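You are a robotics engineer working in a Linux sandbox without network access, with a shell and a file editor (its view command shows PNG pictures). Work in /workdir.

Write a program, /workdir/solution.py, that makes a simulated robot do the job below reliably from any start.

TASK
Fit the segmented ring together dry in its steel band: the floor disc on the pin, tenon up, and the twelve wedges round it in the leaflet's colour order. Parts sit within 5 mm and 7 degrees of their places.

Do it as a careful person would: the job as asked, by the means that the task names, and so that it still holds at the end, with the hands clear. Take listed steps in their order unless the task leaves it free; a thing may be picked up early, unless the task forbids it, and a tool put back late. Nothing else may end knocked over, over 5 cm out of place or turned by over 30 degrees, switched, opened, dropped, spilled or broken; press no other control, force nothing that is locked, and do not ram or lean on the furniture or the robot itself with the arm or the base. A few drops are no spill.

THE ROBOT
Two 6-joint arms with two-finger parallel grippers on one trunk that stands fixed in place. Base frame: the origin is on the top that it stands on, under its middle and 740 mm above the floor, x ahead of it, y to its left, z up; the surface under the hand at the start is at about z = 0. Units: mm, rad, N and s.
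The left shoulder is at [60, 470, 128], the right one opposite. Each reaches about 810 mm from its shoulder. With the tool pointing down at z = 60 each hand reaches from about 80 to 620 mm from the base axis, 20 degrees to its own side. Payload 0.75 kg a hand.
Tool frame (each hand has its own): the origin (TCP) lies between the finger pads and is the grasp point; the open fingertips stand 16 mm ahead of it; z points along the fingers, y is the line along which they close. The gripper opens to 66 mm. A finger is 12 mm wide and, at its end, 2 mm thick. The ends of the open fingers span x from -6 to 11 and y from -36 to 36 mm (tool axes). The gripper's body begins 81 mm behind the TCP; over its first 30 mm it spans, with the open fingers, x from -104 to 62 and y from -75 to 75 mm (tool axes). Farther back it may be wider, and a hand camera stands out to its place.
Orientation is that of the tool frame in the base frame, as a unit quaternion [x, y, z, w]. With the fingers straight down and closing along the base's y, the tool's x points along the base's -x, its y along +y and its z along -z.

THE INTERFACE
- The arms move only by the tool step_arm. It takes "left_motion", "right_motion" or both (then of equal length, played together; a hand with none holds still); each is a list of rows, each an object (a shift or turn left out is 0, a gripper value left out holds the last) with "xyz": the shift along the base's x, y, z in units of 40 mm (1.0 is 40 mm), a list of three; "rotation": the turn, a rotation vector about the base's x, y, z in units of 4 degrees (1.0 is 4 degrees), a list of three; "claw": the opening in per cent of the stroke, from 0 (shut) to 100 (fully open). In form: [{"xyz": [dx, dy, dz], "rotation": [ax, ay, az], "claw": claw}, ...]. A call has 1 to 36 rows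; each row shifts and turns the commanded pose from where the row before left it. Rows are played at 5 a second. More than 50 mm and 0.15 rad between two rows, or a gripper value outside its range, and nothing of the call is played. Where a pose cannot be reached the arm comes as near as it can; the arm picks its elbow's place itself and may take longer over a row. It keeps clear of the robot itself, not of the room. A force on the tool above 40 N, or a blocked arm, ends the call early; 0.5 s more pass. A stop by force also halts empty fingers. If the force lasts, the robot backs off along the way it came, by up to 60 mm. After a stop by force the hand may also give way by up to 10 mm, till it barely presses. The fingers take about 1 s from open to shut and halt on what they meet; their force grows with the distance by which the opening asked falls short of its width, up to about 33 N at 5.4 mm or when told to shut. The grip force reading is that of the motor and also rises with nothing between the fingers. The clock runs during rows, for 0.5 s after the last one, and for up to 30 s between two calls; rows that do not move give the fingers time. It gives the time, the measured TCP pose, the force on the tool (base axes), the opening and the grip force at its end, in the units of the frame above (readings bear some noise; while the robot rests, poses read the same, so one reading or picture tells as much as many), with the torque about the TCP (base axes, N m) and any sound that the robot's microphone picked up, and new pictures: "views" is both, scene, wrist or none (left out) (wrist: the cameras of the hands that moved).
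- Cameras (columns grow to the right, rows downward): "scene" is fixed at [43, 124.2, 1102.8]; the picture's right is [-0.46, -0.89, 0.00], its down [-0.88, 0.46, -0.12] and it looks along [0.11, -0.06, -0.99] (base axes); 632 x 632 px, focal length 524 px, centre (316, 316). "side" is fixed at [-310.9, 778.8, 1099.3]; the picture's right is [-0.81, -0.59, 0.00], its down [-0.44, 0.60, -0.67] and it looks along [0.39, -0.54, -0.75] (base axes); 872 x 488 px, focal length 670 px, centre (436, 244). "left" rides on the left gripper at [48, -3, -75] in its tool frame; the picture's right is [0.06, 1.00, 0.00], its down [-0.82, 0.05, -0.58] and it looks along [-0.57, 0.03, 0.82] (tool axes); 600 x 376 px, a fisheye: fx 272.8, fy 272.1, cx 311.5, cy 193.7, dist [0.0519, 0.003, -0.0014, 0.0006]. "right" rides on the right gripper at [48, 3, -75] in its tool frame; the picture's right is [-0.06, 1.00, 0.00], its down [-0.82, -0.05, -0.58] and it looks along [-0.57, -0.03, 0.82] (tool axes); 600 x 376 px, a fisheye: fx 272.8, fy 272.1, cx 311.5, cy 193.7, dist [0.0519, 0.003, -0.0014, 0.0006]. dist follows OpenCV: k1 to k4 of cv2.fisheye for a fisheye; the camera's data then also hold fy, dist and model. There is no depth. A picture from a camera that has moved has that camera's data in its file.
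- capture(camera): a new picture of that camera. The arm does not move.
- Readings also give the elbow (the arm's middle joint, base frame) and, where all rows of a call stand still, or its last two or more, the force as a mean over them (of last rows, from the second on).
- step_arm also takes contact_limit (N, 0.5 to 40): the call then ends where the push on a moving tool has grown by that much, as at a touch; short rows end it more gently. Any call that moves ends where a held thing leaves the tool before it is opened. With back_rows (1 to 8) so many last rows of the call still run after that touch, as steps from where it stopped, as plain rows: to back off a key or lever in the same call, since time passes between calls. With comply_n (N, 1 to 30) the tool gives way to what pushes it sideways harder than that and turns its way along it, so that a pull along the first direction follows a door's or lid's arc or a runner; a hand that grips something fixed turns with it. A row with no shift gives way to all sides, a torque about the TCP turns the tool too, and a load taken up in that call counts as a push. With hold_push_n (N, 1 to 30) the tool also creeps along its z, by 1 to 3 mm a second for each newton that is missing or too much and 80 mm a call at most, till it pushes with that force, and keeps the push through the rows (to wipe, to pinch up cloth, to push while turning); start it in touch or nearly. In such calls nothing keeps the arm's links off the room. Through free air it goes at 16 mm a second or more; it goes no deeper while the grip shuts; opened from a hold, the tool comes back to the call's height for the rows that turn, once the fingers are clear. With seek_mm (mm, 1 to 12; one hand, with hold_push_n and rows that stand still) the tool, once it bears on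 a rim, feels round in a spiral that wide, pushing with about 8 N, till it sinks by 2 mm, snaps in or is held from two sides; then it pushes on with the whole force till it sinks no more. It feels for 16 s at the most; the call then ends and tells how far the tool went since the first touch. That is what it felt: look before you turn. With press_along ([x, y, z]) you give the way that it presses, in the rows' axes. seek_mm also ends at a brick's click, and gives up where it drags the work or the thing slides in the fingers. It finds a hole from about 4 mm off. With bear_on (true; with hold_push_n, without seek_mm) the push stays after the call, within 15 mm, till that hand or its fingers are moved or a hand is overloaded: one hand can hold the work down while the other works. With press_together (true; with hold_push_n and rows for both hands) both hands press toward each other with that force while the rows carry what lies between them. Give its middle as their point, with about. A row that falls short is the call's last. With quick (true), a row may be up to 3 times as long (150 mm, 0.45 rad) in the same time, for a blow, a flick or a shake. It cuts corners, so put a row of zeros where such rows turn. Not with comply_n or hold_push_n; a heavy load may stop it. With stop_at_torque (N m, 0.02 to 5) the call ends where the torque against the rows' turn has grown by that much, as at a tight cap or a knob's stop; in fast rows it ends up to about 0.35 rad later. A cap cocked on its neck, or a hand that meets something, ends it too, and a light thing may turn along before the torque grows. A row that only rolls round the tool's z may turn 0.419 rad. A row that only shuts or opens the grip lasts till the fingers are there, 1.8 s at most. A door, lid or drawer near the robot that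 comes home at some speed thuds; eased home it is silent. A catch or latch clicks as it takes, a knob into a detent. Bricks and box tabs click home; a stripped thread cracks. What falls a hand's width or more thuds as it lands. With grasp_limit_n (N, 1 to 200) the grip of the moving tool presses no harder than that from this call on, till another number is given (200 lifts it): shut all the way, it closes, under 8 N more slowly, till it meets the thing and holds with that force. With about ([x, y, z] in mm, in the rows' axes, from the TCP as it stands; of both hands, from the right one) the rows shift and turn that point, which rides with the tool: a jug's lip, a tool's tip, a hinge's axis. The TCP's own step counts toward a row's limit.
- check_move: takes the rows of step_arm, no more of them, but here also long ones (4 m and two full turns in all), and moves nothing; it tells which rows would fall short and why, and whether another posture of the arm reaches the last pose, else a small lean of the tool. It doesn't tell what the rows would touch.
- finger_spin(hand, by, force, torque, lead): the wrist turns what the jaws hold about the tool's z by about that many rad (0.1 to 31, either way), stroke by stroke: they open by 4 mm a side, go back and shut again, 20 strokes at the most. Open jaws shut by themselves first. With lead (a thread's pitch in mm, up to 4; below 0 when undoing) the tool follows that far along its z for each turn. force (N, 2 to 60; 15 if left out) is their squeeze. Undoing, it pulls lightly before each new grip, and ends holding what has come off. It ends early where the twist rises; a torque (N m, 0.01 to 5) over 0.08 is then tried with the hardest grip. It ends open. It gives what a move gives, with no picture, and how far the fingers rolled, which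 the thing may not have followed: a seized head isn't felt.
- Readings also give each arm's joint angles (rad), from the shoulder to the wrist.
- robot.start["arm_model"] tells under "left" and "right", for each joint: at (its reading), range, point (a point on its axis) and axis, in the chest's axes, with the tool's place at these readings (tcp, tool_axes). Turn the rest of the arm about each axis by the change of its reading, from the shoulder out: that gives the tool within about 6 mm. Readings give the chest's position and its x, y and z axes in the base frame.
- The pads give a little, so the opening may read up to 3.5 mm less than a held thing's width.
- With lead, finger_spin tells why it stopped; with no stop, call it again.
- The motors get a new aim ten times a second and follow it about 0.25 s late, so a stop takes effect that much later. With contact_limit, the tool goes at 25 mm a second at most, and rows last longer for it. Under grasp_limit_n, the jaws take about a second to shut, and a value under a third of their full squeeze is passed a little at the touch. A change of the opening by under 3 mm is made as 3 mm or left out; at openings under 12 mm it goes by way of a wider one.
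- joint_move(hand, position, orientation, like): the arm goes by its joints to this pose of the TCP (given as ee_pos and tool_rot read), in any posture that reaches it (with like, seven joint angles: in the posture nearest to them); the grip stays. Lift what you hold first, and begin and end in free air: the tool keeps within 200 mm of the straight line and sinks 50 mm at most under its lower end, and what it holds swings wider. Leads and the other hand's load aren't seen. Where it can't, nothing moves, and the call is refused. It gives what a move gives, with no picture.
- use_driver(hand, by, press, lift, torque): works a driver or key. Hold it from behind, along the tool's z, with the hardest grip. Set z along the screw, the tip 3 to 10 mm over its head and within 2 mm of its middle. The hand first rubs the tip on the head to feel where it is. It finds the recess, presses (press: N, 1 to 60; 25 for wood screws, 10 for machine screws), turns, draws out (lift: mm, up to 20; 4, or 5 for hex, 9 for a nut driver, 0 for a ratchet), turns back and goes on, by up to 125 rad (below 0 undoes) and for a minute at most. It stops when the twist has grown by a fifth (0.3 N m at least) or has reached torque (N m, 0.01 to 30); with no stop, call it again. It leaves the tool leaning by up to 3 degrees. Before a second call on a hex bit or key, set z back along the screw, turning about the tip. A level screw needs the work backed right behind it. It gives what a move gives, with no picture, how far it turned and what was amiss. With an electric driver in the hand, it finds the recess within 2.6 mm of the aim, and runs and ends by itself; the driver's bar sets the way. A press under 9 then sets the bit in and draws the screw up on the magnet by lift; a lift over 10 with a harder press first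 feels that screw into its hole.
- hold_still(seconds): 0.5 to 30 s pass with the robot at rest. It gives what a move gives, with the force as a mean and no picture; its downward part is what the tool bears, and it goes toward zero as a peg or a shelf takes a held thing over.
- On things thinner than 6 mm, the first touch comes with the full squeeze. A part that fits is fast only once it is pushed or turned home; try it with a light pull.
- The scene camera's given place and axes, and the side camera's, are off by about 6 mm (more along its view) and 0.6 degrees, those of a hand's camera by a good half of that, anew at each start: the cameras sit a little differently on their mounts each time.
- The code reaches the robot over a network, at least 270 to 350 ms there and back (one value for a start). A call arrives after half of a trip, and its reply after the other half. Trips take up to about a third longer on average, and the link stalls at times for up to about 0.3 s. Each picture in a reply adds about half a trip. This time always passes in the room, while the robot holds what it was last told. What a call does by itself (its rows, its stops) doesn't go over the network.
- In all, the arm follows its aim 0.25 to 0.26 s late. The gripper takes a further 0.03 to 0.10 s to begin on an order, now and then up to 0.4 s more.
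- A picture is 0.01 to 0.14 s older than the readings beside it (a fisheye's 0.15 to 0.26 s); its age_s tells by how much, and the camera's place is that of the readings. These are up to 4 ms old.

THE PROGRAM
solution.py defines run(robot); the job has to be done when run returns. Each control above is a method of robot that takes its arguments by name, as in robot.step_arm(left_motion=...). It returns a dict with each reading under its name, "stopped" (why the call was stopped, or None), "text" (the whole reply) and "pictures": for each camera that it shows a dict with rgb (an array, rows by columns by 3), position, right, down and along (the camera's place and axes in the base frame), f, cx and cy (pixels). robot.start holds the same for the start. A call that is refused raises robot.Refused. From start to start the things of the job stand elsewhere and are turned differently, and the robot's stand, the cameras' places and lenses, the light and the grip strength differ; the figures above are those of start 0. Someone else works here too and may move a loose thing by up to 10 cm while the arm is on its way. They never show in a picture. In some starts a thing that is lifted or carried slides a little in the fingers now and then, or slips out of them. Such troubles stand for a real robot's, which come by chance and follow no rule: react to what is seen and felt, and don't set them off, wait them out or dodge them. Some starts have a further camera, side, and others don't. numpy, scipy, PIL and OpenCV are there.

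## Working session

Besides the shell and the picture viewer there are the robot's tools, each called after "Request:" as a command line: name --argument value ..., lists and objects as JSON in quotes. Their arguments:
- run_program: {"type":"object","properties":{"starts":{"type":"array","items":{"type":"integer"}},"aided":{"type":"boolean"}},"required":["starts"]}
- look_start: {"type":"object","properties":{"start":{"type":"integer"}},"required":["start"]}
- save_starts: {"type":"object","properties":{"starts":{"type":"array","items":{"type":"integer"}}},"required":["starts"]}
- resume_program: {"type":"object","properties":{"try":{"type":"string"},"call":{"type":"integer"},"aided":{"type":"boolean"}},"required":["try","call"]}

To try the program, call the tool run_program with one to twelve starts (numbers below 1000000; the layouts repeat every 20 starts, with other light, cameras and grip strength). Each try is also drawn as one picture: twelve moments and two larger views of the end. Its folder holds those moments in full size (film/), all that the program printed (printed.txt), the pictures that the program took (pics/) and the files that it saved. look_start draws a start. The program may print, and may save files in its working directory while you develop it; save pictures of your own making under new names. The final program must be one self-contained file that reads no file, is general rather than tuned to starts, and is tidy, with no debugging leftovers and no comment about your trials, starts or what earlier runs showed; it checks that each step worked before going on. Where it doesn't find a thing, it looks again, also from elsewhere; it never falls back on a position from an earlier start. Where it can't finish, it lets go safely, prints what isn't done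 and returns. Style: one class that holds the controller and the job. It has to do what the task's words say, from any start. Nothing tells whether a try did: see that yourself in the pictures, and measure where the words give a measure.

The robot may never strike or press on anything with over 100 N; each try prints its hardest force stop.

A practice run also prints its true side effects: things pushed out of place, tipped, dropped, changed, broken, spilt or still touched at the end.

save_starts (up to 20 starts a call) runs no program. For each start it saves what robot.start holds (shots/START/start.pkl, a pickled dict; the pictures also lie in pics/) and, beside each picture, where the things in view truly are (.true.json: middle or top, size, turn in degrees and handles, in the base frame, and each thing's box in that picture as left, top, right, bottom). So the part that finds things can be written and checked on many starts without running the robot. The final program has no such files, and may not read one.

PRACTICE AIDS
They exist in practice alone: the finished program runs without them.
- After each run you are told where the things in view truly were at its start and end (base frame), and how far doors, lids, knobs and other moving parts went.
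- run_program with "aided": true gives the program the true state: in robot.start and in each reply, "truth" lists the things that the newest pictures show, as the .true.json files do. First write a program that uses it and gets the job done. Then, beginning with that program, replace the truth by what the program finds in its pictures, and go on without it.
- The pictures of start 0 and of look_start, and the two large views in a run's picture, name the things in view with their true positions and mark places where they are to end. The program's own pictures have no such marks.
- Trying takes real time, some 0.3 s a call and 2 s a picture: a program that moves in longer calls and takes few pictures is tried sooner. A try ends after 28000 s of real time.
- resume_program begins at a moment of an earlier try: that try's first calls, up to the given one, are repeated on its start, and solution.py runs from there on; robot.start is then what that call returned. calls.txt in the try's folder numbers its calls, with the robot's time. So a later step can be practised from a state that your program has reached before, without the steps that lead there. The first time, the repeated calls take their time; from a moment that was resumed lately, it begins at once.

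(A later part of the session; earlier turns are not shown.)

```bash
cd /workdir && sed -n 1,520p src/c_job.py
```

```text
# ---------------------------------------------------------------- the job

def slot_pose(slot):
    """Where a part belongs, in the jig's frame; the slot is "disc" or a wedge's number."""
    if slot == "disc":
        return level_pose(0, 0, FLOOR + HEIGHT / 2)
    return round_jig(slot * PITCH, RING_RADIUS, FLOOR + HEIGHT / 2)


def kind_for(slot):
    return "disc" if slot == "disc" else ORDER[slot]


def top_up(placed, before):
    """A part's pose with its upper face as its top, or on its side the face that was so before."""
    both = placed, placed @ OVERTURNED
    if lean_of(placed) > 60 * DEG:
        return min(both, key=lambda each: gap_between(each, before)[1])
    return max(both, key=lambda each: each[2, 2])


def freedoms(kind, picking):
    """The turns of a part that the hand may assume, each with its cost.

    The disc is round. A wedge in a tight spot may be taken askew; it rights itself in the pads.
    """
    if kind == "disc":
        return [(level_pose(0, 0, 0, yaw), 0) for yaw in np.arange(12) * PITCH]
    leans = (0, 8, -8) if picking else (0,)
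    return [(pose(axes=turn(Y * lean * DEG)), abs(lean) / 16) for lean in leans]


def grip_width(kind):
    return 2 * TENON_RADIUS if kind == "disc" else WIDTH


def part_spread(kind, placed, across, height, lean, yaw):
    """The covariance of a part's pose; the disc's turn does not show and is held fast."""
    if kind == "disc":
        return spread(across, across, height, lean, lean, 0.01)
    return carried(spread(across, across, height, lean, lean, yaw), pose(axes=placed[:3, :3].T))


SLOTS = ["disc", *range(len(ORDER))]
# The score from which a patch of colour is surely a part, and the steps allowed without progress.
SURE, PATIENCE = 0.57, 30


class RingFitter:
    """Drives both arms and fits the ring together. A step that fails raises RuntimeError."""

    def __init__(self, robot):
        self.robot, self.reply = robot, robot.start
        self.arms = [self.new_arm(hand) for hand in ("left", "right")]
        self.jig = self.backdrop = None
        self.loose = []
        self.ring = {}
        self.setbacks = Counter()

    def new_arm(self, hand):
        """An arm's state. Its 18 errors are those of its base, its joints and its camera."""
        arm = Record(hand=hand, chain=read_chain(self.reply, hand), side=np.zeros(6),
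                     errors=np.zeros(18), lag=LAG, lag_doubt=LAG_DOUBT,
                     calibrated=False, view=None, jig=None, held=None, grip=None, width=None)
        deviations = np.r_[20, 20, 5, np.full(3, 0.7 * DEG), np.full(6, 2 * DEG),
                           4, 4, 6, np.full(3, 0.4 * DEG)]
        arm.doubt = np.diag(deviations ** 2)
        arm.aim = self.read_pose(arm)
        arm.mount = inv(arm.aim) @ camera_pose(self.reply["pictures"][hand])
        arm.angles = inverse(arm.chain, arm.aim)[0]
        return arm

    # ------------------------------------------------------------ where an arm is and can go

    def read_pose(self, arm):
        return pose(self.reply[f"{arm.hand}_ee_pos"],
                    Rotation.from_quat(self.reply[f"{arm.hand}_tool_rot"]).as_matrix())

    def opening(self, arm):
        return self.reply[f"{arm.hand}_opening"]

    @staticmethod
    def tool(arm, errors=None):
        errors = arm.errors if errors is None else errors
        return twist(errors[:6]) @ forward(arm.chain, arm.angles + errors[6:12])

    def camera(self, arm, errors):
        return self.tool(arm, errors) @ arm.mount @ twist(errors[12:])

    @staticmethod
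    def joints_for(arm, tool):
        """The joint readings at which the tool truly has that pose, and the reach left over."""
        angles, spare = inverse(arm.chain, inv(twist(arm.errors[:6])) @ tool)
        angles = angles - arm.errors[6:12]
        bend = angle_about(arm.chain.axes[2], *np.diff(arm.chain.points[[1, 2, 4]], axis=0))
        read_spare = 606 * (1 - np.cos((bend + angles[2] - arm.chain.at[2]) / 2))
        return angles, min(spare, read_spare)

    def gaps_to_backdrop(self, points):
        """How far each point is from the leaflet and the wall."""
        if self.backdrop is None:
            return np.full(len(points), np.inf)
        x, y, z = points.T[..., None]
        ahead = (self.backdrop.front - x) * np.cos(LEAFLET_LEAN) + z * np.sin(LEAFLET_LEAN)
        gaps = np.hypot(np.maximum(ahead, 0), self.backdrop.across - y)
        return np.minimum(gaps, self.backdrop.wall - x).min(1)

    def room(self, tool):
        """The least gap from the gripper's body to the parts on the table or the backdrop."""
        balls = apply(tool, BODY[:, :3])
        above = np.where(BODY[:, 2] < -80, balls[:, 2] - HEIGHT, np.inf)
        return (np.minimum(above, self.gaps_to_backdrop(balls)) - BODY[:, 3]).min()

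    def strain(self, arm, tool):
        """How near a pose is to the limits of reach, joints and room: 1 at a limit."""
        angles, spare = self.joints_for(arm, tool)
        if spare < 1:
            return np.inf
        chain, shoulder, as_read = arm.chain, arm.chain.points[1, :2], forward(arm.chain, angles)
        slack = np.minimum(angles - chain.limits[:, 0], chain.limits[:, 1] - angles).min()
        room = min(self.room(tool), gap_to_post(tool, arm.errors[:2], POLE),
                   gap_to_post(as_read, (0, 0), POLE), gap_to_post(as_read, shoulder, PEDESTAL))
        from_shoulder = norm(apply(as_read, chain.wrist)[:2] - shoulder)
        margin = min(spare / 7, slack / 0.05, room / 8, (from_shoulder - 90) / 20)
        return 1 / margin if margin > 0 else np.inf

    # ------------------------------------------------------------ moving

    def path(self, arm, start, goal, stride):
        """Poses along a straight line, eased at both ends; the turn keeps to the joints' range."""
        first, last = (self.joints_for(arm, tool)[0] + arm.errors[6:12] for tool in (start, goal))
        distance = norm(goal[:3, 3] - start[:3, 3])
        swept = max(gap_between(start, goal)[1], abs((last - first) @ [-1, 0, 0, 0, 0, 1]))
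        count = int(max(distance / stride, swept / 0.125)) + 2
        steps = np.minimum(np.minimum(np.arange(count), np.arange(count)[::-1]) + 1, 2)
        base = twist(arm.errors[:6])[:3, :3]
        poses = [pose(start[:3, 3] + share * (goal[:3, 3] - start[:3, 3]),
                      base @ forward(arm.chain, first + share * (last - first))[:3, :3])
                 for share in np.cumsum(steps)[:-1] / steps.sum()]
        return poses + [goal]

    def play(self, arm, poses, opening=None, look=False, touching=False):
        """Lead the tool through these poses, aiming past each by what the joints lag."""
        start, rows, angles, aim, side = self.tool(arm), [], arm.angles, arm.aim, arm.side
        for tool in poses:
            wanted = self.joints_for(arm, tool)[0]
            moves = np.abs(wanted - angles) > 5e-4
            side = np.where(moves, np.sign(wanted - angles), side)
            angles = np.where(moves, wanted, angles)
            last_aim, aim = aim, aim_for(arm.chain, wanted, side, arm.lag)
            rows += rows_between(last_aim, aim)
        rows += [{} for _ in range(2 if look or not rows else 0)]
        if opening is not None:
            rows[0]["claw"] = 100 * opening / FULL_OPENING
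            rows += [{} for _ in range(5 - len(rows))]
        trouble = self.send(arm, rows, look, check=gap_between(arm.aim, aim)[0] > 60)
        if trouble:
            arm.side = np.zeros(6)
            lag = arm.lag * (np.arange(16) < (6 if "now the measured" in trouble else 16))
            arm.aim = aim_for(arm.chain, arm.angles, arm.side, lag)
            arm.lag_doubt = arm.lag_doubt + np.pad(spread(3, 3, 6, 0.8, 0.8, 0.4), (0, 10))
            raise RuntimeError(f"the {arm.hand} arm stopped: {trouble}")
        free = poses and not touching
        held_up = free and gap_between(self.tool(arm), poses[-1])[0] > 30
        if free and not held_up:
            self.learn_lag(arm, aim, side)
        arm.aim, arm.side = aim, side
        if held_up:
            self.play(arm, [*poses[::-1], start], touching=True)
            raise RuntimeError(f"something is in the way of the {arm.hand} arm")
        if look:
            arm.view = make_view(self.reply["pictures"][arm.hand])
            arm.view.pose = self.camera(arm, arm.errors)

    def send(self, arm, rows, look, check):
        """Have the robot play the rows. Gives the reason if it did not play them all."""
        motion, trouble = f"{arm.hand}_motion", None
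        if check:
            verdict = self.robot.check_move(**{motion: rows[:36]})["text"]
            if "every row is in reach" not in verdict:
                raise RuntimeError(f"the {arm.hand} arm cannot go there: {verdict}")
        while rows and not trouble:
            now, rows = rows[:36], rows[36:]
            self.reply = self.robot.step_arm(**{motion: now},
                                             views="wrist" if look and not rows else "none")
            trouble = self.reply["stopped"] or ("out of reach" in self.reply["text"] and "no reach")
        for each in self.arms:
            each.angles = inverse(each.chain, self.read_pose(each))[0]
        return trouble

    @staticmethod
    def learn_lag(arm, aim, side):
        """A Kalman step on the arm's lag, from where it has come to rest at this command."""
        def miss(lag):
            return untwist(inv(aim) @ aim_for(arm.chain, arm.angles, side, lag))

        distance, angle = gap_between(arm.aim, aim)
        drift = np.pad(np.eye(6), (6, 4)) * 1e-6 * (0.3 + distance / 300 + angle / 2)
        doubt = arm.lag_doubt + drift
        slopes = jacobian(miss, arm.lag, np.full(16, 1e-5))
        gain = doubt @ slopes.T @ inv(slopes @ doubt @ slopes.T + spread(1, 1, 1.5, 0.2, 0.2, 0.2))
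        arm.lag, arm.lag_doubt = arm.lag - gain @ miss(arm.lag), doubt - gain @ slopes @ doubt

    def glide(self, arm, goal, stride=15, **options):
        self.play(arm, self.path(arm, self.tool(arm), goal, stride), **options)

    @staticmethod
    def tip(arm, tool):
        """Points on the fingertips, or the held part's corners."""
        if arm.held is None:
            return apply(tool, finger_points(FULL_OPENING))
        return apply(tool @ arm.grip, hull(arm.held.kind))

    def underside(self, arm, tool):
        return self.tip(arm, tool)[:, 2].min()

    def travel_height(self):
        tops = [apply(part.pose, hull(part.kind))[:, 2].max() for part in self.loose
                if all(part is not arm.held for arm in self.arms)]
        return max([FLOOR + HEIGHT, *tops]) + HEADROOM

    def lifted(self, arm, tool):
        return raised(tool, max(0, self.travel_height() - self.underside(arm, tool)))

    def routes(self, arm, start, goal):
        """The straight way to a goal, then ways by a stop in the open."""
        yield self.path(arm, start, goal, 38)
        first, last = (self.joints_for(arm, tool)[0] for tool in (start, goal))
        middle, own = (start[:3, 3] + goal[:3, 3]) / 2, np.sign(arm.chain.points[1, 1])
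        lanes = middle[1], start[1, 3], goal[1, 3], *(own * np.array([60, 180, 300, 420]))
        stops = [np.array([x, y, middle[2] + up])
                 for x, y, up in product((170, 250, 330, 410), lanes, (0, 70))]
        stops.sort(key=lambda stop: norm(stop - start[:3, 3]) + norm(stop - goal[:3, 3]))
        for stop, share in product(stops, (0.5, 0.1, 0.9)):
            via = pose(stop, forward(arm.chain, first + share * (last - first))[:3, :3])
            if self.strain(arm, via) < 1:
                yield self.path(arm, start, via, 38) + self.path(arm, via, goal, 38)

    def travel(self, arm, goal, **options):
        """Rise to the height of travel and go to the goal by a way that is clear."""
        if self.underside(arm, self.tool(arm)) < self.travel_height() - 6:
            self.glide(arm, self.lifted(arm, self.tool(arm)))

        def strains(tool):
            gap = self.gaps_to_backdrop(self.tip(arm, tool)).min()
            return np.array([self.strain(arm, tool), BERTH / max(gap, 1)])

        start = self.tool(arm)
        limits = 1.1 * np.max([(1, 1), strains(start), strains(goal)], 0)
        for poses in self.routes(arm, start, goal):
            if all((strains(tool) <= limits).all() for tool in poses):
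                return self.play(arm, poses, **options)
        raise RuntimeError(f"no clear way for the {arm.hand} arm")

    def park(self, arm):
        """Take an arm aside, out of the other arm's way and of the fixed cameras' sight."""
        place = arm.chain.points[1] + [230, 0, 90]
        tool = self.tool(arm)
        if norm(tool[:3, 3] - place) > 60:
            yaw = np.clip(wrap(yaw_of(tool @ DOWN)), -2, 2)
            self.travel(arm, level_pose(*place, yaw) @ DOWN)

    def call_on(self, arm):
        for other in self.arms:
            if other is not arm:
                self.park(other)

    # ------------------------------------------------------------ seeing

    def arm_balls(self):
        """Balls (x, y, z, radius) that enclose the two arms."""
        balls = []
        for arm in self.arms:
            tool, shoulder = self.read_pose(arm), arm.chain.points[1]
            joints = [shoulder, self.reply[f"{arm.hand}_elbow"], apply(tool, arm.chain.wrist)]
            for first, second in zip(joints, joints[1:]):
                balls += [np.r_[point, 70] for point in np.linspace(first, second, 8)]
            balls += list(np.c_[apply(tool, BODY[:, :3]), BODY[:, 3] + 15])
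        return balls

    def fixed_view(self, camera):
        """A picture of a fixed camera, its pose corrected by the jig if that is known."""
        view = make_view(self.robot.capture(camera=camera)["pictures"][camera], self.arm_balls())
        if self.jig is not None:
            foot = fit_plate(view, self.jig[:2, 3], self.placed_solids(self.jig))
            view.pose = pose(self.jig[:3, 3] - foot) @ view.pose
        return view

    def views_of_table(self):
        """Pictures of the table: from the fixed cameras first, then from the hands."""
        for arm in self.arms:
            self.park(arm)
        for camera in ("scene", "side"):
            if camera in self.robot.start["pictures"]:
                yield self.fixed_view(camera)
        for arm in self.arms:
            own = np.sign(arm.chain.points[1, 1])
            for x, y in ((400, 380), (330, 170), (170, 50), (130, 250)):
                goal = level_pose(x, own * y, 210, -own * 0.6) @ DOWN
                if self.strain(arm, goal) < 1:
                    self.call_on(arm)
                    self.travel(arm, goal, look=True, opening=FULL_OPENING)
                    yield arm.view

    def views_round(self, arm, middle):
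        """Pictures of a place by a hand's camera, from all round."""
        self.call_on(arm)
        toward = (arm.chain.points[1] - middle) * [1, 1, 0]
        for yaw, tilt, height in ((0, 0, 150), (1.2, 10, 100), (2.4, -10, 120), (0.6, -20, 90),
                                  (-1.2, 15, 110), (-2.4, 0, 90), (-0.5, 0, 100)):
            for distance in range(0, 200, 20):
                place = middle + distance * unit(toward) + Z * height
                goal = (level_pose(*place, np.arctan2(-toward[1], -toward[0]) + yaw) @ DOWN
                        @ pose(axes=turn(Y * tilt * DEG)) @ pose(-25 * X))
                if self.strain(arm, goal) < 0.4:
                    self.travel(arm, goal, opening=FULL_OPENING, look=True)
                    yield arm.view
                    break

    def find_jig(self):
        for view in self.views_of_table():
            middle = find_plate(view)
            if middle is None:
                continue
            *middle, height = fit_plate(view, middle)
            view.pose = raised(view.pose, -height)
            self.backdrop = find_backdrop(view, middle)
            if self.backdrop is not None:
                self.jig = level_pose(*middle, 0, find_clamp(view, middle))
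                return
        raise RuntimeError("the jig and the leaflet are not in sight")

    def in_work_area(self, middle):
        front = np.interp(middle[1], self.backdrop.across, self.backdrop.front)
        return -40 < middle[0] < front - 10 and abs(middle[1]) < 580

    def among_neighbours(self, middle):
        """Whether a place is so far aside that wood there may belong to other work."""
        return abs(middle[1] - self.jig[1, 3]) > NEIGHBOURS

    def placed_parts(self):
        return [(part.kind, self.jig @ part.pose) for part in self.ring.values()]

    def spot_parts(self, view):
        """The loose parts in a picture, by their colour and outline."""
        for colour in WOODS:
            for middle, area in colour_blobs(view, colour, HEIGHT / 2, self.placed_parts()):
                kind = "disc" if colour == "walnut" and area > 6000 else colour
                if area > 22000 or not self.in_work_area(middle):
                    continue
                ground = self.grounds(middle)[0]
                match = match_shape(view, kind, middle, resting(kind, RESTS[0], ground), 15)
                least = 0.68 if self.among_neighbours(middle) else 0.4
                if match.score > least and match.seen > 0.5 and (match.bare > 0.3 or ground > 0):
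                    yield Record(kind=kind, pose=match.pose, score=match.score, seen=False)

    def survey(self, kind):
        """List the loose parts anew, from ever more places till one of this kind is found."""
        self.loose, self.setbacks = [], Counter()
        for view in self.views_of_table():
            for part in sorted(self.spot_parts(view), key=lambda part: -part.score):
                place = part.pose[:2, 3]
                if all(norm(place - known.pose[:2, 3]) > 35 for known in self.loose):
                    self.loose.append(part)
            self.debug("survey", [(p.kind[0], *p.pose[:2, 3].round(), round(p.score, 2)) for p in self.loose])  #D
            if any(part.kind == kind and part.score > SURE for part in self.loose):
                return

    def grounds(self, middle):
        """The heights at which a part can rest about there, the likeliest first."""
        radius = norm(middle[:2] - self.jig[:2, 3])
        if radius > PLATE_RADIUS + 5:
            return [0.0, HEIGHT]
        return [FLOOR, FLOOR + DISC_THICKNESS, FLOOR + HEIGHT] + [0.0] * bool(radius > RING_RADIUS)

    def apparent_doubt(self, arm, guess, camera):
        """How a thing at `guess` seems to shift with the arm's errors, and its covariance."""
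        now = camera(arm.errors)
        slopes = jacobian(lambda errors: untwist(inv(guess) @ now @ inv(camera(errors)) @ guess),
                          arm.errors, np.full(18, 1e-4))
        return slopes, slopes @ arm.doubt @ slopes.T

    def fit_known(self, arm, guess, edges_for, reaches, camera, noise, others=(), learn=True):
        """Fit the edges of a thing whose pose is known, and learn the arm's errors from it."""
        view = Record(**{**vars(arm.view), "pose": camera(arm.errors)})
        slopes, prior = self.apparent_doubt(arm, guess, camera)
        prior += carried(noise, inv(guess) @ view.pose)
        fit = fit_edges(view, guess, edges_for, prior, reaches, others)
        fit.good = fit.count > 25 and fit.share > (0.5 if learn else 0.4)
        if fit.good and learn:
            gain = arm.doubt @ slopes.T @ inv(prior)
            arm.errors = arm.errors + gain @ fit.change
            arm.doubt = arm.doubt - gain @ (prior - fit.covariance) @ gain.T
            arm.view.pose = self.camera(arm, arm.errors)
            fit.pose = arm.view.pose @ inv(view.pose) @ fit.pose
        return fit

    def placed_solids(self, jig, without=None):
        return [piece for slot, part in self.ring.items() if slot != without
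                for piece in solids(part.kind, jig @ part.pose)]

    def ring_edges(self, eye):
        """The edges of the jig and of the parts in it, but for those that a push may shift."""
        edges = jig_edges()
        for part in self.ring.values():
            for edge in part_edges(part.kind, apply(inv(part.pose), eye), top_only=True):
                if part.kind == "disc" or abs(edge.tangents[0, 1]) > 0.9:
                    edges.append(moved_edge(edge, part.pose))
        return edges

    def held_solids(self, arm):
        return [] if arm.held is None else solids(arm.held.kind, self.tool(arm) @ arm.grip)

    def sight_jig(self, arm, others=(), learn=False, reaches=(8, 4, 2.5)):
        """Measure the jig's pose as the hand's camera sees it."""
        others = [*others, *self.held_solids(arm), *self.placed_solids(self.jig)]
        for tried in (reaches, (25, 14, 8, 4, 2.5)):
            fit = self.fit_known(arm, self.jig, self.ring_edges, tried,
                                 lambda errors: self.camera(arm, errors),
                                 spread(0.7, 0.7, 0.7, 0.25, 0.25, 0.25), others, learn)
            self.debug(" jig", fit.count, round(fit.share, 2), fit.change * [1, 1, 1, 57, 57, 57])  #D
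            if fit.good:
                arm.jig = fit.pose
                return
        raise RuntimeError("the jig does not show in the hand's picture")

    def sight_seated(self, arm, slot, guess):
        """Fit a part that is taken to be seated at about this pose in the jig's frame."""
        guess = arm.jig @ guess
        doubt = part_spread(kind_for(slot), guess, 2, 0.3, 0.2, 2)
        others = self.placed_solids(arm.jig, slot) + self.held_solids(arm)
        fit = fit_edges(arm.view, guess, lambda eye: part_edges(kind_for(slot), eye, top_only=True),
                        doubt, (8, 4, 2), others)
        fit.pose, fit.good = inv(arm.jig) @ fit.pose, fit.count > 20 and fit.share > 0.5
        return fit

    def review_ring(self, arm):
        """Measure anew the parts of the ring that are in sight. Gives their slots."""
        found = []
        for slot, part in self.ring.items():
            fit = self.sight_seated(arm, slot, part.pose)
            self.debug("  review", slot, fit.count, round(fit.share, 2), untwist(inv(slot_pose(slot)) @ fit.pose) * [1, 1, 1, 57, 57, 57])  #D
            if fit.good:
                part.pose = fit.pose
                found.append(slot)
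        return found

    def refine(self, arm, kind, guess, doubt, reaches):
        up = guess[2, :3]
        return fit_edges(arm.view, guess, lambda eye: part_edges(kind, eye, up), doubt, reaches,
                         self.placed_solids(arm.jig))

    def fit_lying(self, arm, kind, guess, doubt, reaches):
        """The fit of a loose part. Its merit is low if it is unclear, or sunk in something."""
        fit = self.refine(arm, kind, guess, part_spread(kind, guess, *doubt), reaches)
        corners = apply(fit.pose, 0.8 * hull(kind))
        sunk = clearance(np.vstack([corners, corners.mean(0)]), self.fixed_solids()).min() < -1
        fit.merit = fit.share * min(1, fit.count / 40) * (not sunk)
        return fit

    def locate(self, arm, kind, middle, any_way):
        """The fit of a part about there, lying flat or else in any way; None if there is none."""
        grounds = self.grounds(middle)
        match = match_shape(arm.view, kind, middle, resting(kind, RESTS[0], grounds[0]), 15)
        best = self.fit_lying(arm, kind, match.pose, (5, 3, 1, 8), (10, 6, 3, 2))
        self.debug(" locate", kind, round(match.score, 2), best.count, round(best.merit, 2), best.pose[:3, 3])  #D
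        if best.merit < 0.75 and any_way:
            matches = sorted((match_shape(arm.view, kind, middle, posture, 25)
                              for posture in postures(kind, grounds)), key=lambda m: -m.score)
            for match in matches[:24]:
                fit = self.fit_lying(arm, kind, match.pose, (6, 8, 10, 10), (14, 9, 6, 4, 3, 2))
                fit.merit -= 0.1
                best = max(best, fit, key=lambda each: each.merit)
            self.debug(" askew", round(matches[0].score, 2), best.count, round(best.merit, 2), best.pose[:3, 3], round(lean_of(best.pose) / DEG))  #D
        return best if best.merit > (0.68 if any_way else 0.75) else None

    def look_for(self, arm, part):
        """Find a loose part again in the hand's picture, where it was or nearby."""
        place, disc = part.pose[:2, 3], part.kind == "disc"
        known = [(other.kind, other.pose) for other in self.loose if other is not part]
        blobs = colour_blobs(arm.view, "walnut" if disc else part.kind, part.pose[2, 3],
                             known + self.placed_parts())
        middles = sorted((middle for middle, area in blobs if (area > 4000) == disc
                          and norm(middle - place) < 160 and self.in_work_area(middle)),
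                         key=lambda middle: norm(middle - place))
        for middle in [*middles[:3], place]:
            fit = self.locate(arm, part.kind, middle, not self.among_neighbours(middle))
            if fit is not None:
                part.pose, part.seen, part.score = top_up(fit.pose, part.pose), True, 1.0
                return True
        return False

    def look_beside(self, arm, part):
        """Measure the parts that lie so near this one that the fingers may meet them."""
        for other in self.loose:
            if not other.seen and norm((other.pose - part.pose)[:2, 3]) < 70:
                fit = self.locate(arm, other.kind, other.pose[:2, 3], any_way=False)
                if fit is not None and norm((fit.pose - part.pose)[:3, 3]) > 15:
                    other.pose, other.seen = top_up(fit.pose, other.pose), True

    def holds(self, arm):
        return arm.held is not None and self.opening(arm) > HEIGHT / 2

    def sight_held(self, arm):
        """Measure how the held part sits in the fingers; it may have slid."""
        kind, tool = arm.held.kind, self.tool(arm)
        if not self.holds(arm):
            raise RuntimeError(f"the {kind} part is not in the fingers")
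        fits = []
        for scale, reaches in ((1, (6, 3, 2)), (4, (30, 18, 10, 5, 2.5))):
            slide = spread(2 * scale, 0.5, 2 * scale, 0.7, 2 * scale, 0.7)
            doubt = carried(slide, pose(axes=arm.grip[:3, :3].T))
            fits.append(self.refine(arm, kind, tool @ arm.grip, doubt, reaches))
            self.debug(" held", fits[-1].count, round(fits[-1].share, 2), fits[-1].change * [1, 1, 1, 57, 57, 57])  #D
            if fits[-1].share > 0.7:
                break
        fit = fits[-1] if fits[-1].share > max(0.7, fits[0].share + 0.2) else fits[0]
        if fit.count < 12 or fit.share < 0.45:
            raise RuntimeError(f"cannot make out the {kind} part in the fingers")
```

```bash
cd /workdir && sed -n 520,1028p src/c_job.py
```

```text
            raise RuntimeError(f"cannot make out the {kind} part in the fingers")
        arm.grip = inv(tool) @ fit.pose

    # ------------------------------------------------------------ calibrating

    def calibrate(self, arm):
        """Learn an arm's errors from pictures of its fingers and of the jig."""
        self.call_on(arm)
        fingers = [self.learn_from_fingers(arm, FULL_OPENING, (30, 20, 12, 8, 5, 3)),
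                   self.learn_from_fingers(arm, 25, (12, 6, 3))]
        known = 0
        for _ in self.views_round(arm, self.jig[:3, 3]):
            known += self.learn_from_jig(arm, first=not known)
        self.debug("errors", known, arm.errors[:3], arm.errors[3:12] / DEG, arm.errors[12:15])  #D
        if known < 3 or not any(fingers):
            raise RuntimeError(f"the {arm.hand} hand cannot make out the jig or its fingers")
        arm.calibrated = True

    def learn_from_fingers(self, arm, opening, reaches):
        self.play(arm, [], opening=opening, look=True)
        fit = self.fit_known(arm, np.eye(4), lambda eye: finger_edges(self.opening(arm)), reaches,
                             lambda errors: arm.mount @ twist(errors[12:]),
                             spread(0.2, 0.2, 0.2, 0.05, 0.05, 0.05))
        self.debug("fingers", fit.count, round(fit.share, 2), arm.errors[12:15])  #D
        return fit.good

    def learn_from_jig(self, arm, first):
        middle = find_plate(arm.view) if first else None
        if middle is not None:
            arm.errors[:2] += self.jig[:2, 3] - middle
        try:
            self.sight_jig(arm, learn=True, reaches=(40, 25, 12, 6, 3, 2.5))
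        except RuntimeError:
            return False
        return True

    # ------------------------------------------------------------ choosing a grasp

    def fixed_solids(self):
        return [(Z[None], np.zeros(1)), *solids("jig", self.jig), *self.placed_solids(self.jig)]

    def obstacles(self, part):
        """The table and the solids on it, other than this part."""
        return self.fixed_solids() + [piece for other in self.loose if other is not part
                                      for piece in solids(other.kind, other.pose)]

    def opening_for(self, part, tool, width):
        """The widest useful opening with which the fingers clear everything else, or None."""
        pieces = self.obstacles(part)
        for spare in (16, 11, 7):
            opening = min(width + spare, FULL_OPENING)
            if clearance(apply(tool, finger_points(opening)), pieces).min() > spare / 5:
                return opening
        return None

    def hover_over(self, tool):
        """The pose, back along the fingers, from which the camera sees what lies at `tool`."""
        rise = self.travel_height() + 4 - apply(tool, finger_points(FULL_OPENING))[:, 2].min()
        return tool @ pose(Z * max(rise, 35) / tool[2, 2])

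    def grasp_strain(self, arm, tool, picking, limit):
        """The worst strain at a grasp and above it; infinite if that passes the limit."""
        poses = [raised(tool, max(25, FLOOR + 2 * HEIGHT + HEADROOM - tool[2, 3])), tool]
        worst = 0
        for each in poses + [self.hover_over(tool)] * picking:
            worst = max(worst, self.strain(arm, each))
            if worst > limit:
                return np.inf
        return worst

    def grasp_cost(self, arm, kind, placed, grasp, picking, limit=0.85):
        """The cost of holding a part at `placed` with this grasp, and the tool's pose for it."""
        best = np.inf, None
        for freedom, extra in freedoms(kind, picking):
            if extra < best[0]:
                tool = placed @ freedom @ grasp
                cost = extra + self.grasp_strain(arm, tool, picking, limit)
                if cost < best[0]:
                    best = cost, tool
        return best

    def options(self, kind, placed, name, picking):
        """For each (arm, flip, tilt) that can hold a part there: the cost and the tool's pose."""
        result = {}
        for index, flip, tilt in product(range(2), (1,) if kind == "disc" else (1, -1), TILTS):
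            cost, tool = self.grasp_cost(self.arms[index], kind, placed, grasp_pose(flip, tilt),
                                         picking)
            if tool is not None:
                key = index, flip, tilt
                result[key] = cost + abs(tilt) + self.setbacks[name, key], tool
        return result

    def pick_options(self, part):
        if lean_of(part.pose) > 30 * DEG:
            return {}
        options = self.options(part.kind, part.pose, id(part), True)
        return {key: (cost, tool) for key, (cost, tool) in options.items()
                if not part.seen or self.opening_for(part, tool, grip_width(part.kind))}

    def choose(self, slot):
        """The plan for the next slot: which part, by which arm and grasp, to which pose."""
        kind = kind_for(slot)
        parts = sorted((part for part in self.loose if part.kind == kind),
                       key=lambda part: -part.score)
        parts = [part for part in parts if part.score > SURE] or parts
        parts = [part for part in parts if part.pose[2, 3] > HEIGHT / 2 + 5] or parts
        slots = [each for each in SLOTS if each not in self.ring and kind_for(each) == kind]
        picks = [self.pick_options(part) for part in parts]
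        places = [self.options(kind, self.jig @ slot_pose(each), each, False) for each in slots]
        usable = [index for index in range(len(parts)) if picks[index]][:len(slots)]
        if not usable:
            return next(filter(None, map(self.plan_righting, parts)), None)

        def direct(pick, place):
            return min(((pick[key][0] + place[key][0], key) for key in pick if key in place),
                       default=(8.0, None))

        costs = np.array([[direct(picks[index], place)[0] for index in usable] for place in places])
        costs[0] -= 100
        index = usable[linear_sum_assignment(costs)[1][0]]
        part, key = parts[index], direct(picks[index], places[0])[1]
        if key is None:
            return self.plan_relay(part, picks[index], places[0])
        return Record(part=part, key=key, arm=self.arms[key[0]], grasp=grasp_pose(*key[1:]),
                      width=grip_width(kind), pick=picks[index][key][1],
                      place=places[0][key][1], slot=slot)

    def plan_righting(self, part):
        """A plan to take a wedge by any two opposite faces and lay it down flat in the open."""
        plans = []
        faces = enumerate((WIDTH, LENGTH, HEIGHT) if part.kind != "disc" else ())
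        for (axis, width), index, flip, tilt in product(faces, range(2), (1, -1), TILTS):
            arm, key, closing = self.arms[index], (index, flip, tilt, axis), part.pose[:3, axis]
            if abs(closing[2]) > 0.65:
                continue
            up = unit(Z - closing * closing[2])
            pick = (pose(part.pose[:3, 3], np.column_stack([closing, np.cross(up, closing), up]))
                    @ grasp_pose(flip, tilt))
            cost = self.grasp_strain(arm, pick, True, 0.85) + self.setbacks[id(part), key]
            if cost < np.inf and self.opening_for(part, pick, width):
                grip = inv(pick) @ part.pose
                laid = laying_pose(grip) @ grip
                cost += 3 * max(lean_of(laid), 0.4) + (laid[2, 2] < 0) + abs(tilt) + abs(closing[2])
                plans.append(Record(part=part, key=key, arm=arm, grasp=inv(grip), width=width,
                                    pick=pick, place=None, slot=None, cost=cost))
        return min(plans, key=lambda plan: plan.cost, default=None)

    def free_spots(self, part):
        """Bare places on the table for a part, those that both arms reach best first."""
        need = 14 + (DISC_RADIUS if part.kind == "disc" else LENGTH * 0.6)
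        points = np.array(list(product(range(60, 480, 20), range(-400, 401, 20), [10.0])))
        front = np.interp(points[:, 1], self.backdrop.across, self.backdrop.front)
        stretch = [norm(points[:, :2] - arm.chain.points[1, :2], axis=1) for arm in self.arms]
        gaps = np.min([clearance(points, self.obstacles(part)[1:]), front - 30 - points[:, 0],
                       norm(points[:, :2], axis=1) - 85, np.min(stretch, 0) - 190,
                       NEIGHBOURS - np.abs(points[:, 1] - self.jig[1, 3])], 0)
        order = np.argsort(np.max(stretch, 0).clip(540) - np.minimum(gaps, need + 25))
        return points[order][gaps[order] > need]

    def plan_relay(self, part, picks, places):
        """A plan to set a part down where a grasp that suits its slot can take it up."""
        firsts, seconds = (sorted(options, key=lambda key: options[key][0])[:6]
                           for options in (picks, places))
        yaws = [0] if part.kind == "disc" else np.arange(12) * PITCH
        plans = []
        for spot in self.free_spots(part)[:90:3]:
            for yaw in yaws:
                placed = level_pose(spot[0], spot[1], HEIGHT / 2, yaw)
                onward = min((places[key][0] + self.grasp_cost(
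                    self.arms[key[0]], part.kind, placed, grasp_pose(*key[1:]), True, 0.6)[0]
                    for key in seconds), default=np.inf)
                for key in firsts if onward < np.inf else ():
                    arm, grasp = self.arms[key[0]], grasp_pose(*key[1:])
                    cost, tool = self.grasp_cost(arm, part.kind, placed, grasp, False)
                    if tool is not None:
                        plans.append(Record(part=part, key=key, arm=arm, grasp=grasp, slot=None,
                                            width=grip_width(part.kind), pick=picks[key][1],
                                            place=tool,
                                            cost=cost + picks[key][0] + onward))
            if len(plans) > 20:
                break
        return min(plans, key=lambda plan: plan.cost, default=None)

    # ------------------------------------------------------------ picking and placing

    def grasp(self, plan):
        """Close the fingers on the part. False if it lies otherwise than planned for."""
        arm, part = plan.arm, plan.part
        self.call_on(arm)
        relative = inv(part.pose) @ plan.pick
        self.travel(arm, self.hover_over(plan.pick), look=True,
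                    opening=min(plan.width + 18, FULL_OPENING))
        if not self.look_for(arm, part):
            self.search(arm, part)
            return False
        self.look_beside(arm, part)
        tool = min((part.pose @ same @ relative for same in (np.eye(4), OVERTURNED)),
                   key=lambda tool: gap_between(tool, plan.pick)[1])
        relative = inv(part.pose) @ tool
        distance, angle = gap_between(tool, plan.pick)
        opening = self.opening_for(part, tool, plan.width)
        cost = self.grasp_strain(arm, tool, True, 1)
        self.debug("seen", part.kind, part.pose[:3, 3], round(distance, 1), round(angle / DEG), opening, cost)  #D
        if distance > 30 or angle > 30 * DEG or opening is None or cost > 1:
            return False
        across = (opening - plan.width) / 2 - 1.5
        for back, slack in ((24, [4, across / 2, 5]), (0, [2.5, across, 1.8])):
            for _ in range(5):
                self.glide(arm, tool @ pose(-Z * back), opening=opening, look=True)
                doubt = part_spread(part.kind, part.pose, 2, 2, 1.5, 2)
                fit = self.refine(arm, part.kind, part.pose, doubt, (10, 5, 2.5))
                if fit.count < 20 or fit.share < 0.55:
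                    self.debug(" gone", fit.count, fit.share)  #D
                    self.glide(arm, self.hover_over(tool))
                    return False
                part.pose = fit.pose
                tool = part.pose @ relative
                miss = np.abs(inv(tool @ pose(-Z * back)) @ self.tool(arm))[:3, 3]
                self.debug(" near", back, fit.count, round(fit.share, 2), untwist(inv(tool @ pose(-Z * back)) @ self.tool(arm)) * [1, 1, 1, 57, 57, 57])  #D
                if (miss < slack).all() or (miss[2] > 8 and not back):
                    break
            if (miss > 2 * np.array(slack)).any():
                raise RuntimeError(f"the fingers do not get round the {part.kind} part")
        arm.grip = inv(self.tool(arm)) @ tool @ inv(plan.grasp)
        arm.grip[1, 3] = 0
        self.play(arm, [], opening=0)
        arm.held, arm.width = part, plan.width
        return True

    def lift(self, arm):
        tool = self.tool(arm)
        self.glide(arm, self.lifted(arm, tool), stride=10, look=True)
        self.debug("gripped", self.opening(arm))  #D
        self.sight_held(arm)

    def let_go(self, arm):
        """Open the fingers, draw them up and look at the part that they leave."""
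        part, tool = arm.held, self.tool(arm)
        part.pose = tool @ arm.grip
        self.play(arm, [], opening=min(arm.width + 13, FULL_OPENING))
        arm.held = None
        clear = raised(tool, 20)
        self.play(arm, self.path(arm, tool, clear, 7) + [self.lifted(arm, clear)], look=True)
        return part

    def set_down(self, arm, tool):
        """Put the held part on the table, under that pose of the tool."""
        self.travel(arm, self.lifted(arm, tool), look=True)
        if self.holds(arm):
            with suppress(RuntimeError):
                self.sight_held(arm)
        tool = raised(tool, -self.underside(arm, tool))
        self.glide(arm, raised(tool, 12))
        self.glide(arm, raised(tool, -1), stride=4, touching=True)
        part = self.let_go(arm)
        if not self.look_for(arm, part):
            self.search(arm, part)

    def angles_for(self, slot):
        """Where round the ring a wedge comes down, and where it is then set.

        The wedges are set a little closer than their pitch, which leaves room for the last.
        """
        nominal = slot * PITCH
        before, after = (
            wrap(yaw_of(self.ring[each % len(ORDER)].pose) - each * PITCH)
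            if each % len(ORDER) in self.ring else None for each in (slot - 1, slot + 1))
        if before is not None and after is not None:
            return (nominal + (before + after) / 2,) * 2
        entry = home = (1.8 - 0.25 * slot) / RING_RADIUS
        if before is not None:
            entry = max(home, before + 2 / RING_RADIUS)
        if after is not None:
            entry = min(home, after - 2 / RING_RADIUS)
        return nominal + entry, nominal + home

    def miss_of(self, arm, goal):
        """How far the held part is seen to be from a pose in the jig's frame, in its axes."""
        self.sight_held(arm)
        self.sight_jig(arm)
        miss = untwist(inv(arm.jig @ goal) @ self.tool(arm) @ arm.grip)
        self.debug("miss", goal[2, 3].round(), miss * [1, 1, 1, 57, 57, 57], self.reply[f"{arm.hand}_contact_force"])  #D
        return miss

    def steer(self, arm, way, slack):
        """Lead the held part along poses in the jig's frame. False if it lands on something."""
        for _ in range(4):
            tools = [self.tool(arm)] + [arm.jig @ each @ inv(arm.grip) for each in way]
            self.play(arm, [tool for first, second in zip(tools, tools[1:])
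                            for tool in self.path(arm, first, second, 6)], look=True)
            way = way[-1:]
            miss = self.miss_of(arm, way[0])
            if miss[2] > 7 or (np.abs(miss) < [*slack, 4, 0.03, 0.03, 0.03]).all():
                break
        return miss[2] < 7

    def lower(self, arm, goal, sway):
        """Lower the held part to its seat, swaying it so that it slips off any rim it meets."""
        start = (inv(arm.jig @ goal) @ self.tool(arm) @ arm.grip)[2, 3]
        heights, phases = np.linspace(start, 0, 17)[1:], np.arange(1, 17) * np.pi / 4
        steps = [*np.c_[sway[0] * np.sin(phases), sway[1] * np.cos(phases), heights], -Z, -2 * Z]
        self.play(arm, [arm.jig @ goal @ pose(step) @ inv(arm.grip) for step in steps],
                  look=True, touching=True)
        return self.miss_of(arm, goal)[2] < (2.5 if arm.held.kind == "disc" else 4)

    def slide(self, arm, home):
        """Slide the held wedge along the band, with any that are in its way, and set it down."""
        push = np.array([0, 0, 1.5])
        for _ in range(5):
            miss = (inv(arm.jig @ home) @ self.tool(arm) @ arm.grip)[1, 3]
            if abs(miss) < 1.3:
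                break
            self.glide(arm, arm.jig @ home @ pose(push) @ inv(arm.grip), stride=2, look=True,
                       touching=True)
            push[1] -= 0.7 * self.miss_of(arm, home)[1]

    def seat_part(self, arm, slot, seat, attempt):
        """One attempt to bring the held part down into its slot. Gives the seat if it is in."""
        if slot == "disc":
            stages = [([raised(seat, 24)], (3, 3)), ([raised(seat, 12)], (1.8, 1.8))]
        else:
            self.review_ring(arm)
            entry, seat = (round_jig(angle, RING_RADIUS, seat[2, 3])
                           for angle in self.angles_for(slot))
            out = 8 if len(self.ring) > 1 else 0
            stages = [([entry @ pose((out, 0, HEIGHT + 7))], (3, 1.8)),
                      ([entry @ pose((out, 0, 15)), seat @ pose((0.5, 0, 13))], (2, 2))]
        sway = np.array([1, slot == "disc"]) * (1 + 0.4 * attempt)
        if all(self.steer(arm, *stage) for stage in stages) and self.lower(arm, seat, sway):
            return seat
        return None

    def insert(self, plan):
        """Carry the held part to its slot, seat it there and let go of it."""
        arm, slot = plan.arm, plan.slot
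        planned = inv(self.jig) @ plan.place @ inv(plan.grasp)
        for attempt in range(4):
            self.travel(arm, self.lifted(arm, self.jig @ planned @ inv(arm.grip)), look=True)
            self.sight_held(arm)
            self.sight_jig(arm, learn=True)
            seat = self.seat_part(arm, slot, planned, attempt)
            if seat is not None:
                break
        else:
            raise RuntimeError(f"the {arm.held.kind} part does not go home")
        if slot != "disc":
            self.slide(arm, seat)
        self.check_seat(arm, self.let_go(arm), slot, seat)

    def check_seat(self, arm, part, slot, seat):
        """Measure a part that was just set in the ring, and count it as placed if it is."""
        elsewhere = self.views_round(arm, (self.jig @ seat)[:3, 3])
        for look in range(4):
            if look:
                next(elsewhere, None)
            self.sight_jig(arm, solids(part.kind, part.pose))
            fit = self.sight_seated(arm, slot, seat)
            self.debug("SEAT", slot, fit.count, round(fit.share, 2), untwist(inv(slot_pose(slot)) @ fit.pose) * [1, 1, 1, 57, 57, 57])  #D
            if fit.good and norm((fit.pose - seat)[:3, 3]) < 5:
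                break
        else:
            raise RuntimeError(f"the {part.kind} part does not sit in its place")
        part.pose = fit.pose if slot != "disc" else pose(fit.pose[:3, 3])
        self.ring[slot] = part
        self.loose = [other for other in self.loose if other is not part]
        self.review_ring(arm)

    # ------------------------------------------------------------ the whole job

    def fill(self, slot):
        """One move toward filling a slot: a part goes there, or to where it can be regrasped."""
        plan = self.choose(slot)
        if plan is None:
            self.survey(kind_for(slot))
            plan = self.choose(slot)
        if plan is None:
            raise RuntimeError(f"no {kind_for(slot)} part can be taken up")
        self.debug("PLAN", slot, plan.slot, plan.arm.hand, plan.key[1], round(plan.key[2] / DEG), plan.key[3:], plan.pick[:3, 3], plan.place is not None and plan.place[:3, 3])  #D
        self.setbacks[id(plan.part), plan.key] += 0.2
        if self.grasp(plan):
            self.lift(plan.arm)
            if plan.place is None:
                self.set_down(plan.arm, self.spot_for_held(plan.arm))
            elif plan.slot is None:
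                self.set_down(plan.arm, plan.place)
            else:
                self.setbacks[slot, plan.key] += 0.2
                self.insert(plan)

    def inspect(self):
        """Measure the whole ring. A wedge that is not seated counts as loose again."""
        unseen = set(self.ring) - {"disc"}
        for arm in sorted(self.arms, key=lambda arm: norm(arm.chain.points[1] - self.jig[:3, 3])):
            for _ in self.views_round(arm, self.jig[:3, 3]):
                self.sight_jig(arm)
                unseen -= set(self.review_ring(arm))
                if not unseen:
                    return
        for slot in unseen:
            self.loosen(slot)

    def loosen(self, slot):
        part = self.ring.pop(slot)
        part.pose, part.seen = self.jig @ part.pose, False
        self.loose.append(part)

    def misfit(self, slot):
        """How far a placed part is from its place, as a share of what is allowed."""
        distance, angle = gap_between(slot_pose(slot), self.ring[slot].pose)
        return max(distance / 5, angle / (7 * DEG))

    def adjust(self, slot):
        """Take hold of a seated wedge again and slide it to its place."""
        self.loosen(slot)
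        plan = self.choose(slot)
        if plan is not None and plan.slot == slot and self.grasp(plan):
            arm = plan.arm
            self.play(arm, [], look=True)
            self.miss_of(arm, slot_pose(slot))
            self.slide(arm, slot_pose(slot))
            self.check_seat(arm, self.let_go(arm), slot, slot_pose(slot))

    def finish(self):
        """Check the full ring and correct its worst wedge if need be. True if all is well."""
        self.inspect()
        if len(self.ring) < len(SLOTS):
            return False
        worst = max(SLOTS[1:], key=self.misfit)
        self.debug("INSPECT", np.array([untwist(inv(slot_pose(s)) @ self.ring[s].pose)[1] for s in SLOTS]), worst, self.misfit(worst))  #D
        if self.misfit(worst) < 0.65:
            return True
        self.adjust(worst)
        return False

    def advance(self, afresh):
        """Take the next step of the job, `afresh` with a new survey. True if none is left."""
        self.empty_hands()
        if afresh:
            self.loose = []
        uncalibrated = [arm for arm in self.arms if not arm.calibrated]
        empty = [slot for slot in SLOTS if slot not in self.ring]
        if self.jig is None:
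            self.find_jig()
        elif uncalibrated:
            self.calibrate(uncalibrated[-1])
        elif empty:
            self.fill(empty[0])
        else:
            return self.finish()
        return False

    def spot_for_held(self, arm):
        """The tool's pose for setting the held part down on a bare place near it."""
        here, lean = self.tool(arm), laying_pose(arm.grip)
        offset = inv(pose((lean @ arm.grip)[:3, 3])) @ lean
        spots = sorted(self.free_spots(arm.held), key=lambda spot: norm(spot[:2] - here[:2, 3]))
        for spot, yaw in product(spots[::3], (0, 0.6, -0.6, 1.2, -1.2, 2, -2, 3)):
            tool = level_pose(*spot[:2], 0, yaw_of(here @ DOWN) + yaw) @ offset
            tool = raised(tool, -self.underside(arm, tool))
            if self.grasp_strain(arm, tool, True, 0.5) < np.inf:
                return tool
        raise RuntimeError("there is no place to set the part down")

    def search(self, arm, part):
        """Look from all round for a part that is not where it should be, or else forget it."""
        views = self.views_round(arm, part.pose[:3, 3] * [1, 1, 0] + 25 * Z)
        if not any(self.look_for(arm, part) for _ in islice(views, 4)):
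            self.loose = [other for other in self.loose if other is not part]

    def empty_hands(self):
        """After a failed step: set down what is held, and look for what was lost."""
        for arm in self.arms:
            part = arm.held
            if self.holds(arm):
                self.set_down(arm, self.spot_for_held(arm))
            elif part is not None:
                part.pose, part.seen, arm.held = self.tool(arm) @ arm.grip, False, None
                part.pose[2, 3] = self.grounds(part.pose[:2, 3])[0] + HEIGHT / 2
                self.glide(arm, raised(self.tool(arm), 30))
                for other in self.loose:
                    other.seen = False
                self.search(arm, part)

    def attempt(self, step, *arguments):
        """Take a step and give its result, or None if it fails."""
        try:
            return step(*arguments)
        except (RuntimeError, ValueError, self.robot.Refused) as trouble:
            print(f"Setback: {trouble}")
            self.debug("TROUBLE", trouble)  #D
            return None

    def run(self):
        """Work till the ring is done, or till many steps in a row have not added to it."""
        done, most, idle = False, 0, 0
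        while not done and idle < PATIENCE:
            done = self.attempt(self.advance, idle % 8 == 7)
            idle = 0 if len(self.ring) > most else idle + 1
            most = max(most, len(self.ring))
        self.attempt(self.empty_hands)
        for arm in self.arms:
            self.attempt(self.park, arm)
        missing = [kind_for(slot) for slot in SLOTS if slot not in self.ring]
        if done:
            print("The ring is fitted.")
        elif missing:
            print("Not done. Parts that are not in the ring:", ", ".join(missing))
        else:
            print("Not done. All parts are in the ring, but it has not passed its check.")
```

```bash
cd /workdir && cat src/z_debug.py build.py ins.py tmp/b3.py; ls runs
```

```text
DROP = 0.0


class Logged:
    def __init__(self, robot):
        self.robot, self.start, self.Refused, self.log, self.n = robot, robot.start, robot.Refused, [], 0
        self.rng = np.random.default_rng(int(abs(robot.start['left_ee_pos'][0] * 10 + robot.start['right_ee_pos'][1] * 1000)))
        self.part, self.due, self.drops, self.job = None, None, 0, None
    def real(self, name, **kw):
        r = getattr(self.robot, name)(**kw)
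        self.n += 1
        self.log.append((name, kw, {k: ({c: {a: b for a, b in p.items() if a != 'rgb'} for c, p in v.items()} if k == 'pictures' else v) for k, v in r.items()}))
        return r
    def step_arm(self, **kw):
        key = [k for k in kw if k.endswith('_motion')][0]
        arm = [a for a in self.job.arms if a.hand == key[:-7]][0]
        caller = [f.name for f in __import__('traceback').extract_stack()]
        if DROP and arm.held is not None and 'insert' in caller and 'travel' in caller and self.drops < 4 and self.rng.random() < (0.8 if arm.held.kind == "disc" and self.drops < 2 else DROP) and len(kw[key]) > 8:
            self.drops += 1
            n = len(kw[key]); cut = int(self.rng.uniform(2, n - 2))
            rows = [dict(r) for r in kw[key][:cut + 2]]
            rows[cut - 1]['claw'] = 100
            self.real('step_arm', **{key: rows + [{}] * 3})
            r = dict(self.real('step_arm', **{key: [{'xyz': [0, 0, 0.3]}] * 2 + [{'claw': 0}] + [{}] * 5}))
            r['stopped'] = 'test drop'
            return r
        return self.real('step_arm', **kw)
    def __getattr__(self, name):
        return lambda **kw: self.real(name, **kw)


def run(robot):
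    import pickle, traceback, time, copy
    np.set_printoptions(precision=1, suppress=True, linewidth=200, legacy='1.25')
    logged = Logged(robot)
    lines, states = [], {}
    def debug(self, *a):
        lines.append(' '.join(map(str, (logged.n, *a))))
    RingFitter.debug = debug
    look_for = RingFitter.look_for
    def logged_look_for(self, arm, part):
        states[logged.n] = copy.deepcopy((arm.hand, arm.view.pose, arm.jig, self.jig, vars(self.backdrop), [vars(p) for p in self.loose], {k: vars(p) for k, p in self.ring.items()}, vars(part), [p is part for p in self.loose]))
        return look_for(self, arm, part)
    RingFitter.look_for = logged_look_for
    misfit, inspect, tests = RingFitter.misfit, RingFitter.inspect, Record(n=0, slot=None)
    def test_inspect(self):
        inspect(self)
        tests.n += 1
        tests.slot = int(logged.rng.integers(12)) if DROP and tests.n == 1 else None
        if DROP and tests.n == 2 and len(self.ring) == 13:
            self.loosen(int(logged.rng.integers(12)))
    RingFitter.inspect = test_inspect
    RingFitter.misfit = lambda self, slot: 1.0 if slot == tests.slot else misfit(self, slot)
    job = logged.job = RingFitter(logged)
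    try:
        job.run()
    except Exception:
        lines.append(traceback.format_exc()); print(traceback.format_exc()[-600:])
    print('placed', len(job.ring), 'drops', logged.drops, 'cpu', round(time.process_time()))
    open('debug.txt', 'w').write('\n'.join(lines) + '\n')
    pickle.dump(({k: v for k, v in robot.start.items()}, logged.log, states), open('log.pkl', 'wb'))
import sys
text=''.join(open(f'src/{n}.py').read() for n in ('a_geo','b_vis','c_job'))
if 'final' in sys.argv:
    text=''.join(l for l in text.splitlines(True) if not l.rstrip().endswith('#D'))+'\n\ndef run(robot):\n    RingFitter(robot).run()\n'
else:
    text+=open('src/z_debug.py').read()
    if 'drop' in sys.argv: text=text.replace('DROP = 0.0','DROP = 0.2').replace('print(f"Setback: {trouble}")','"test drop" in str(trouble) or print(f"Setback: {trouble}")')
open('solution.py','w').write(text); compile(text,'solution.py','exec'); print(len(text.splitlines()),'lines')
import pickle,glob,os,sys,cv2,numpy as np
def load(run):
    run=glob.glob(f'runs/{run}*')[0] if not os.path.isdir(run) else run
    st,log=pickle.load(open(f'{run}/log.pkl','rb'))[:2]
    files={}
    for f in sorted(glob.glob(f'{run}/pics/*.png'),key=lambda f:int(os.path.basename(f).split('_')[0])):
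        n,c=os.path.basename(f)[:-4].split('_')
        if int(n): files.setdefault(c,[]).append(f)
    for name,kw,r in log:
        for c,p in r.get('pictures',{}).items(): p['file']=files[c].pop(0)
    return st,log
def pic(log,n):
    while not log[n-1][2].get('pictures'): n-=1
    p=dict(list(log[n-1][2]['pictures'].values())[0]); p['rgb']=cv2.imread(p['file'])[:,:,::-1]; return p
def sheet(ims,cols=3,name='tmp/a.png'):
    h=max(i.shape[0] for i in ims); w=max(i.shape[1] for i in ims)
    ims=[cv2.copyMakeBorder(i,0,h-i.shape[0],0,w-i.shape[1],cv2.BORDER_CONSTANT) for i in ims]
    while len(ims)%cols: ims.append(ims[0]*0)
    cv2.imwrite(name,np.vstack([np.hstack(ims[i:i+cols]) for i in range(0,len(ims),cols)]))
if __name__=='__main__':
    st,log=load(sys.argv[1]); ims=[]
    for n in sys.argv[2:]:
        im=pic(log,int(n))['rgb'][:,:,::-1].copy(); cv2.putText(im,n,(5,20),0,.6,(0,255,255),2); ims.append(im)
    sheet(ims,min(3,len(ims)))
import sys,pickle,json,glob,re; sys.path.insert(0,'.')
from ins import *
import solution as S
from numpy.linalg import inv
np.set_printoptions(precision=0,suppress=True,linewidth=220)
plates=pickle.load(open('tmp/plates.pkl','rb'))
leaf={}
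for f in glob.glob('shots/*/pics/*.true.json'):
    for t in json.load(open(f))['things']:
        if t['name']=='leaflet':
            i=int(f.split('/')[1])%20
            if abs(t['centre'][1]-plates[i][0][1])<200: leaf[i]=t
print(leaf[9])
def check(name,i,v):
    m=S.find_plate(v)
    if m is None: return print(name,'no plate')
    *m,h=S.fit_plate(v,m); v.pose=S.raised(v.pose,-h); b=S.find_backdrop(v,m)
    if b is None: return print(name,'none')
    sh=np.array(m)-plates[i%20][0]; t=leaf[i%20]; yaw=(t['turn_deg'] if 'turn_deg' in t else [x for k,x in t.items() if 'turn' in k or 'yaw' in k][0])+90
    y=b.across-sh[1]-t['centre'][1]; f=b.front-sh[0]-t['centre'][0]+y*np.tan(np.radians(yaw))
    inside=np.abs(y)<195; near=(f<np.median(f[inside])+15)&(np.abs(y)<400)
    print(name,'foot',np.percentile(f[inside],[0,50,100]),'ends',y[near].min().round(),y[near].max().round(),'wall',round(b.wall-sh[0]-t['centre'][0]), '<<<' if np.ptp(f[inside])>15 or abs(y[near].min()+205)>25 or abs(y[near].max()-205)>25 else '')
for run in sorted(glob.glob('runs/01[01248]*')):
    st,log=load(run); i=int(run.split('start')[1])
    n=[k+1 for k,l in enumerate(log) if l[0]=='capture'][0]
    r=[l[2] for l in log[:n] if 'left_elbow' in l[2]]
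    class R: start=st
    J=S.RingFitter(R); J.reply=r[-1] if r else st
    check(run,i,S.make_view(pic(log,n),J.arm_balls()))
002_start1
003_start0
004_start0
005_start0
005_start20
006_start12
006_start4
007_start12
007_start4
008_start10
009_start10
010_start10
010_start4
011_start0
011_start1
011_start2
011_start3
011_start5
011_start6
012_start11
012_start13
012_start6
012_start7
012_start8
012_start9
013_start8
014_start14
014_start15
014_start16
014_start17
014_start18
014_start19
014_start8
014_start9
018_start103
018_start109
018_start114
018_start121
018_start122
018_start127
018_start138
018_start140
018_start141
018_start146
018_start149
018_start17
019_start1
019_start149
019_start24
019_start25
019_start28
019_start29
019_start30
019_start33
019_start35
019_start39
019_start41
019_start49
020_start40
020_start42
020_start43
020_start44
020_start46
020_start47
020_start51
020_start56
```

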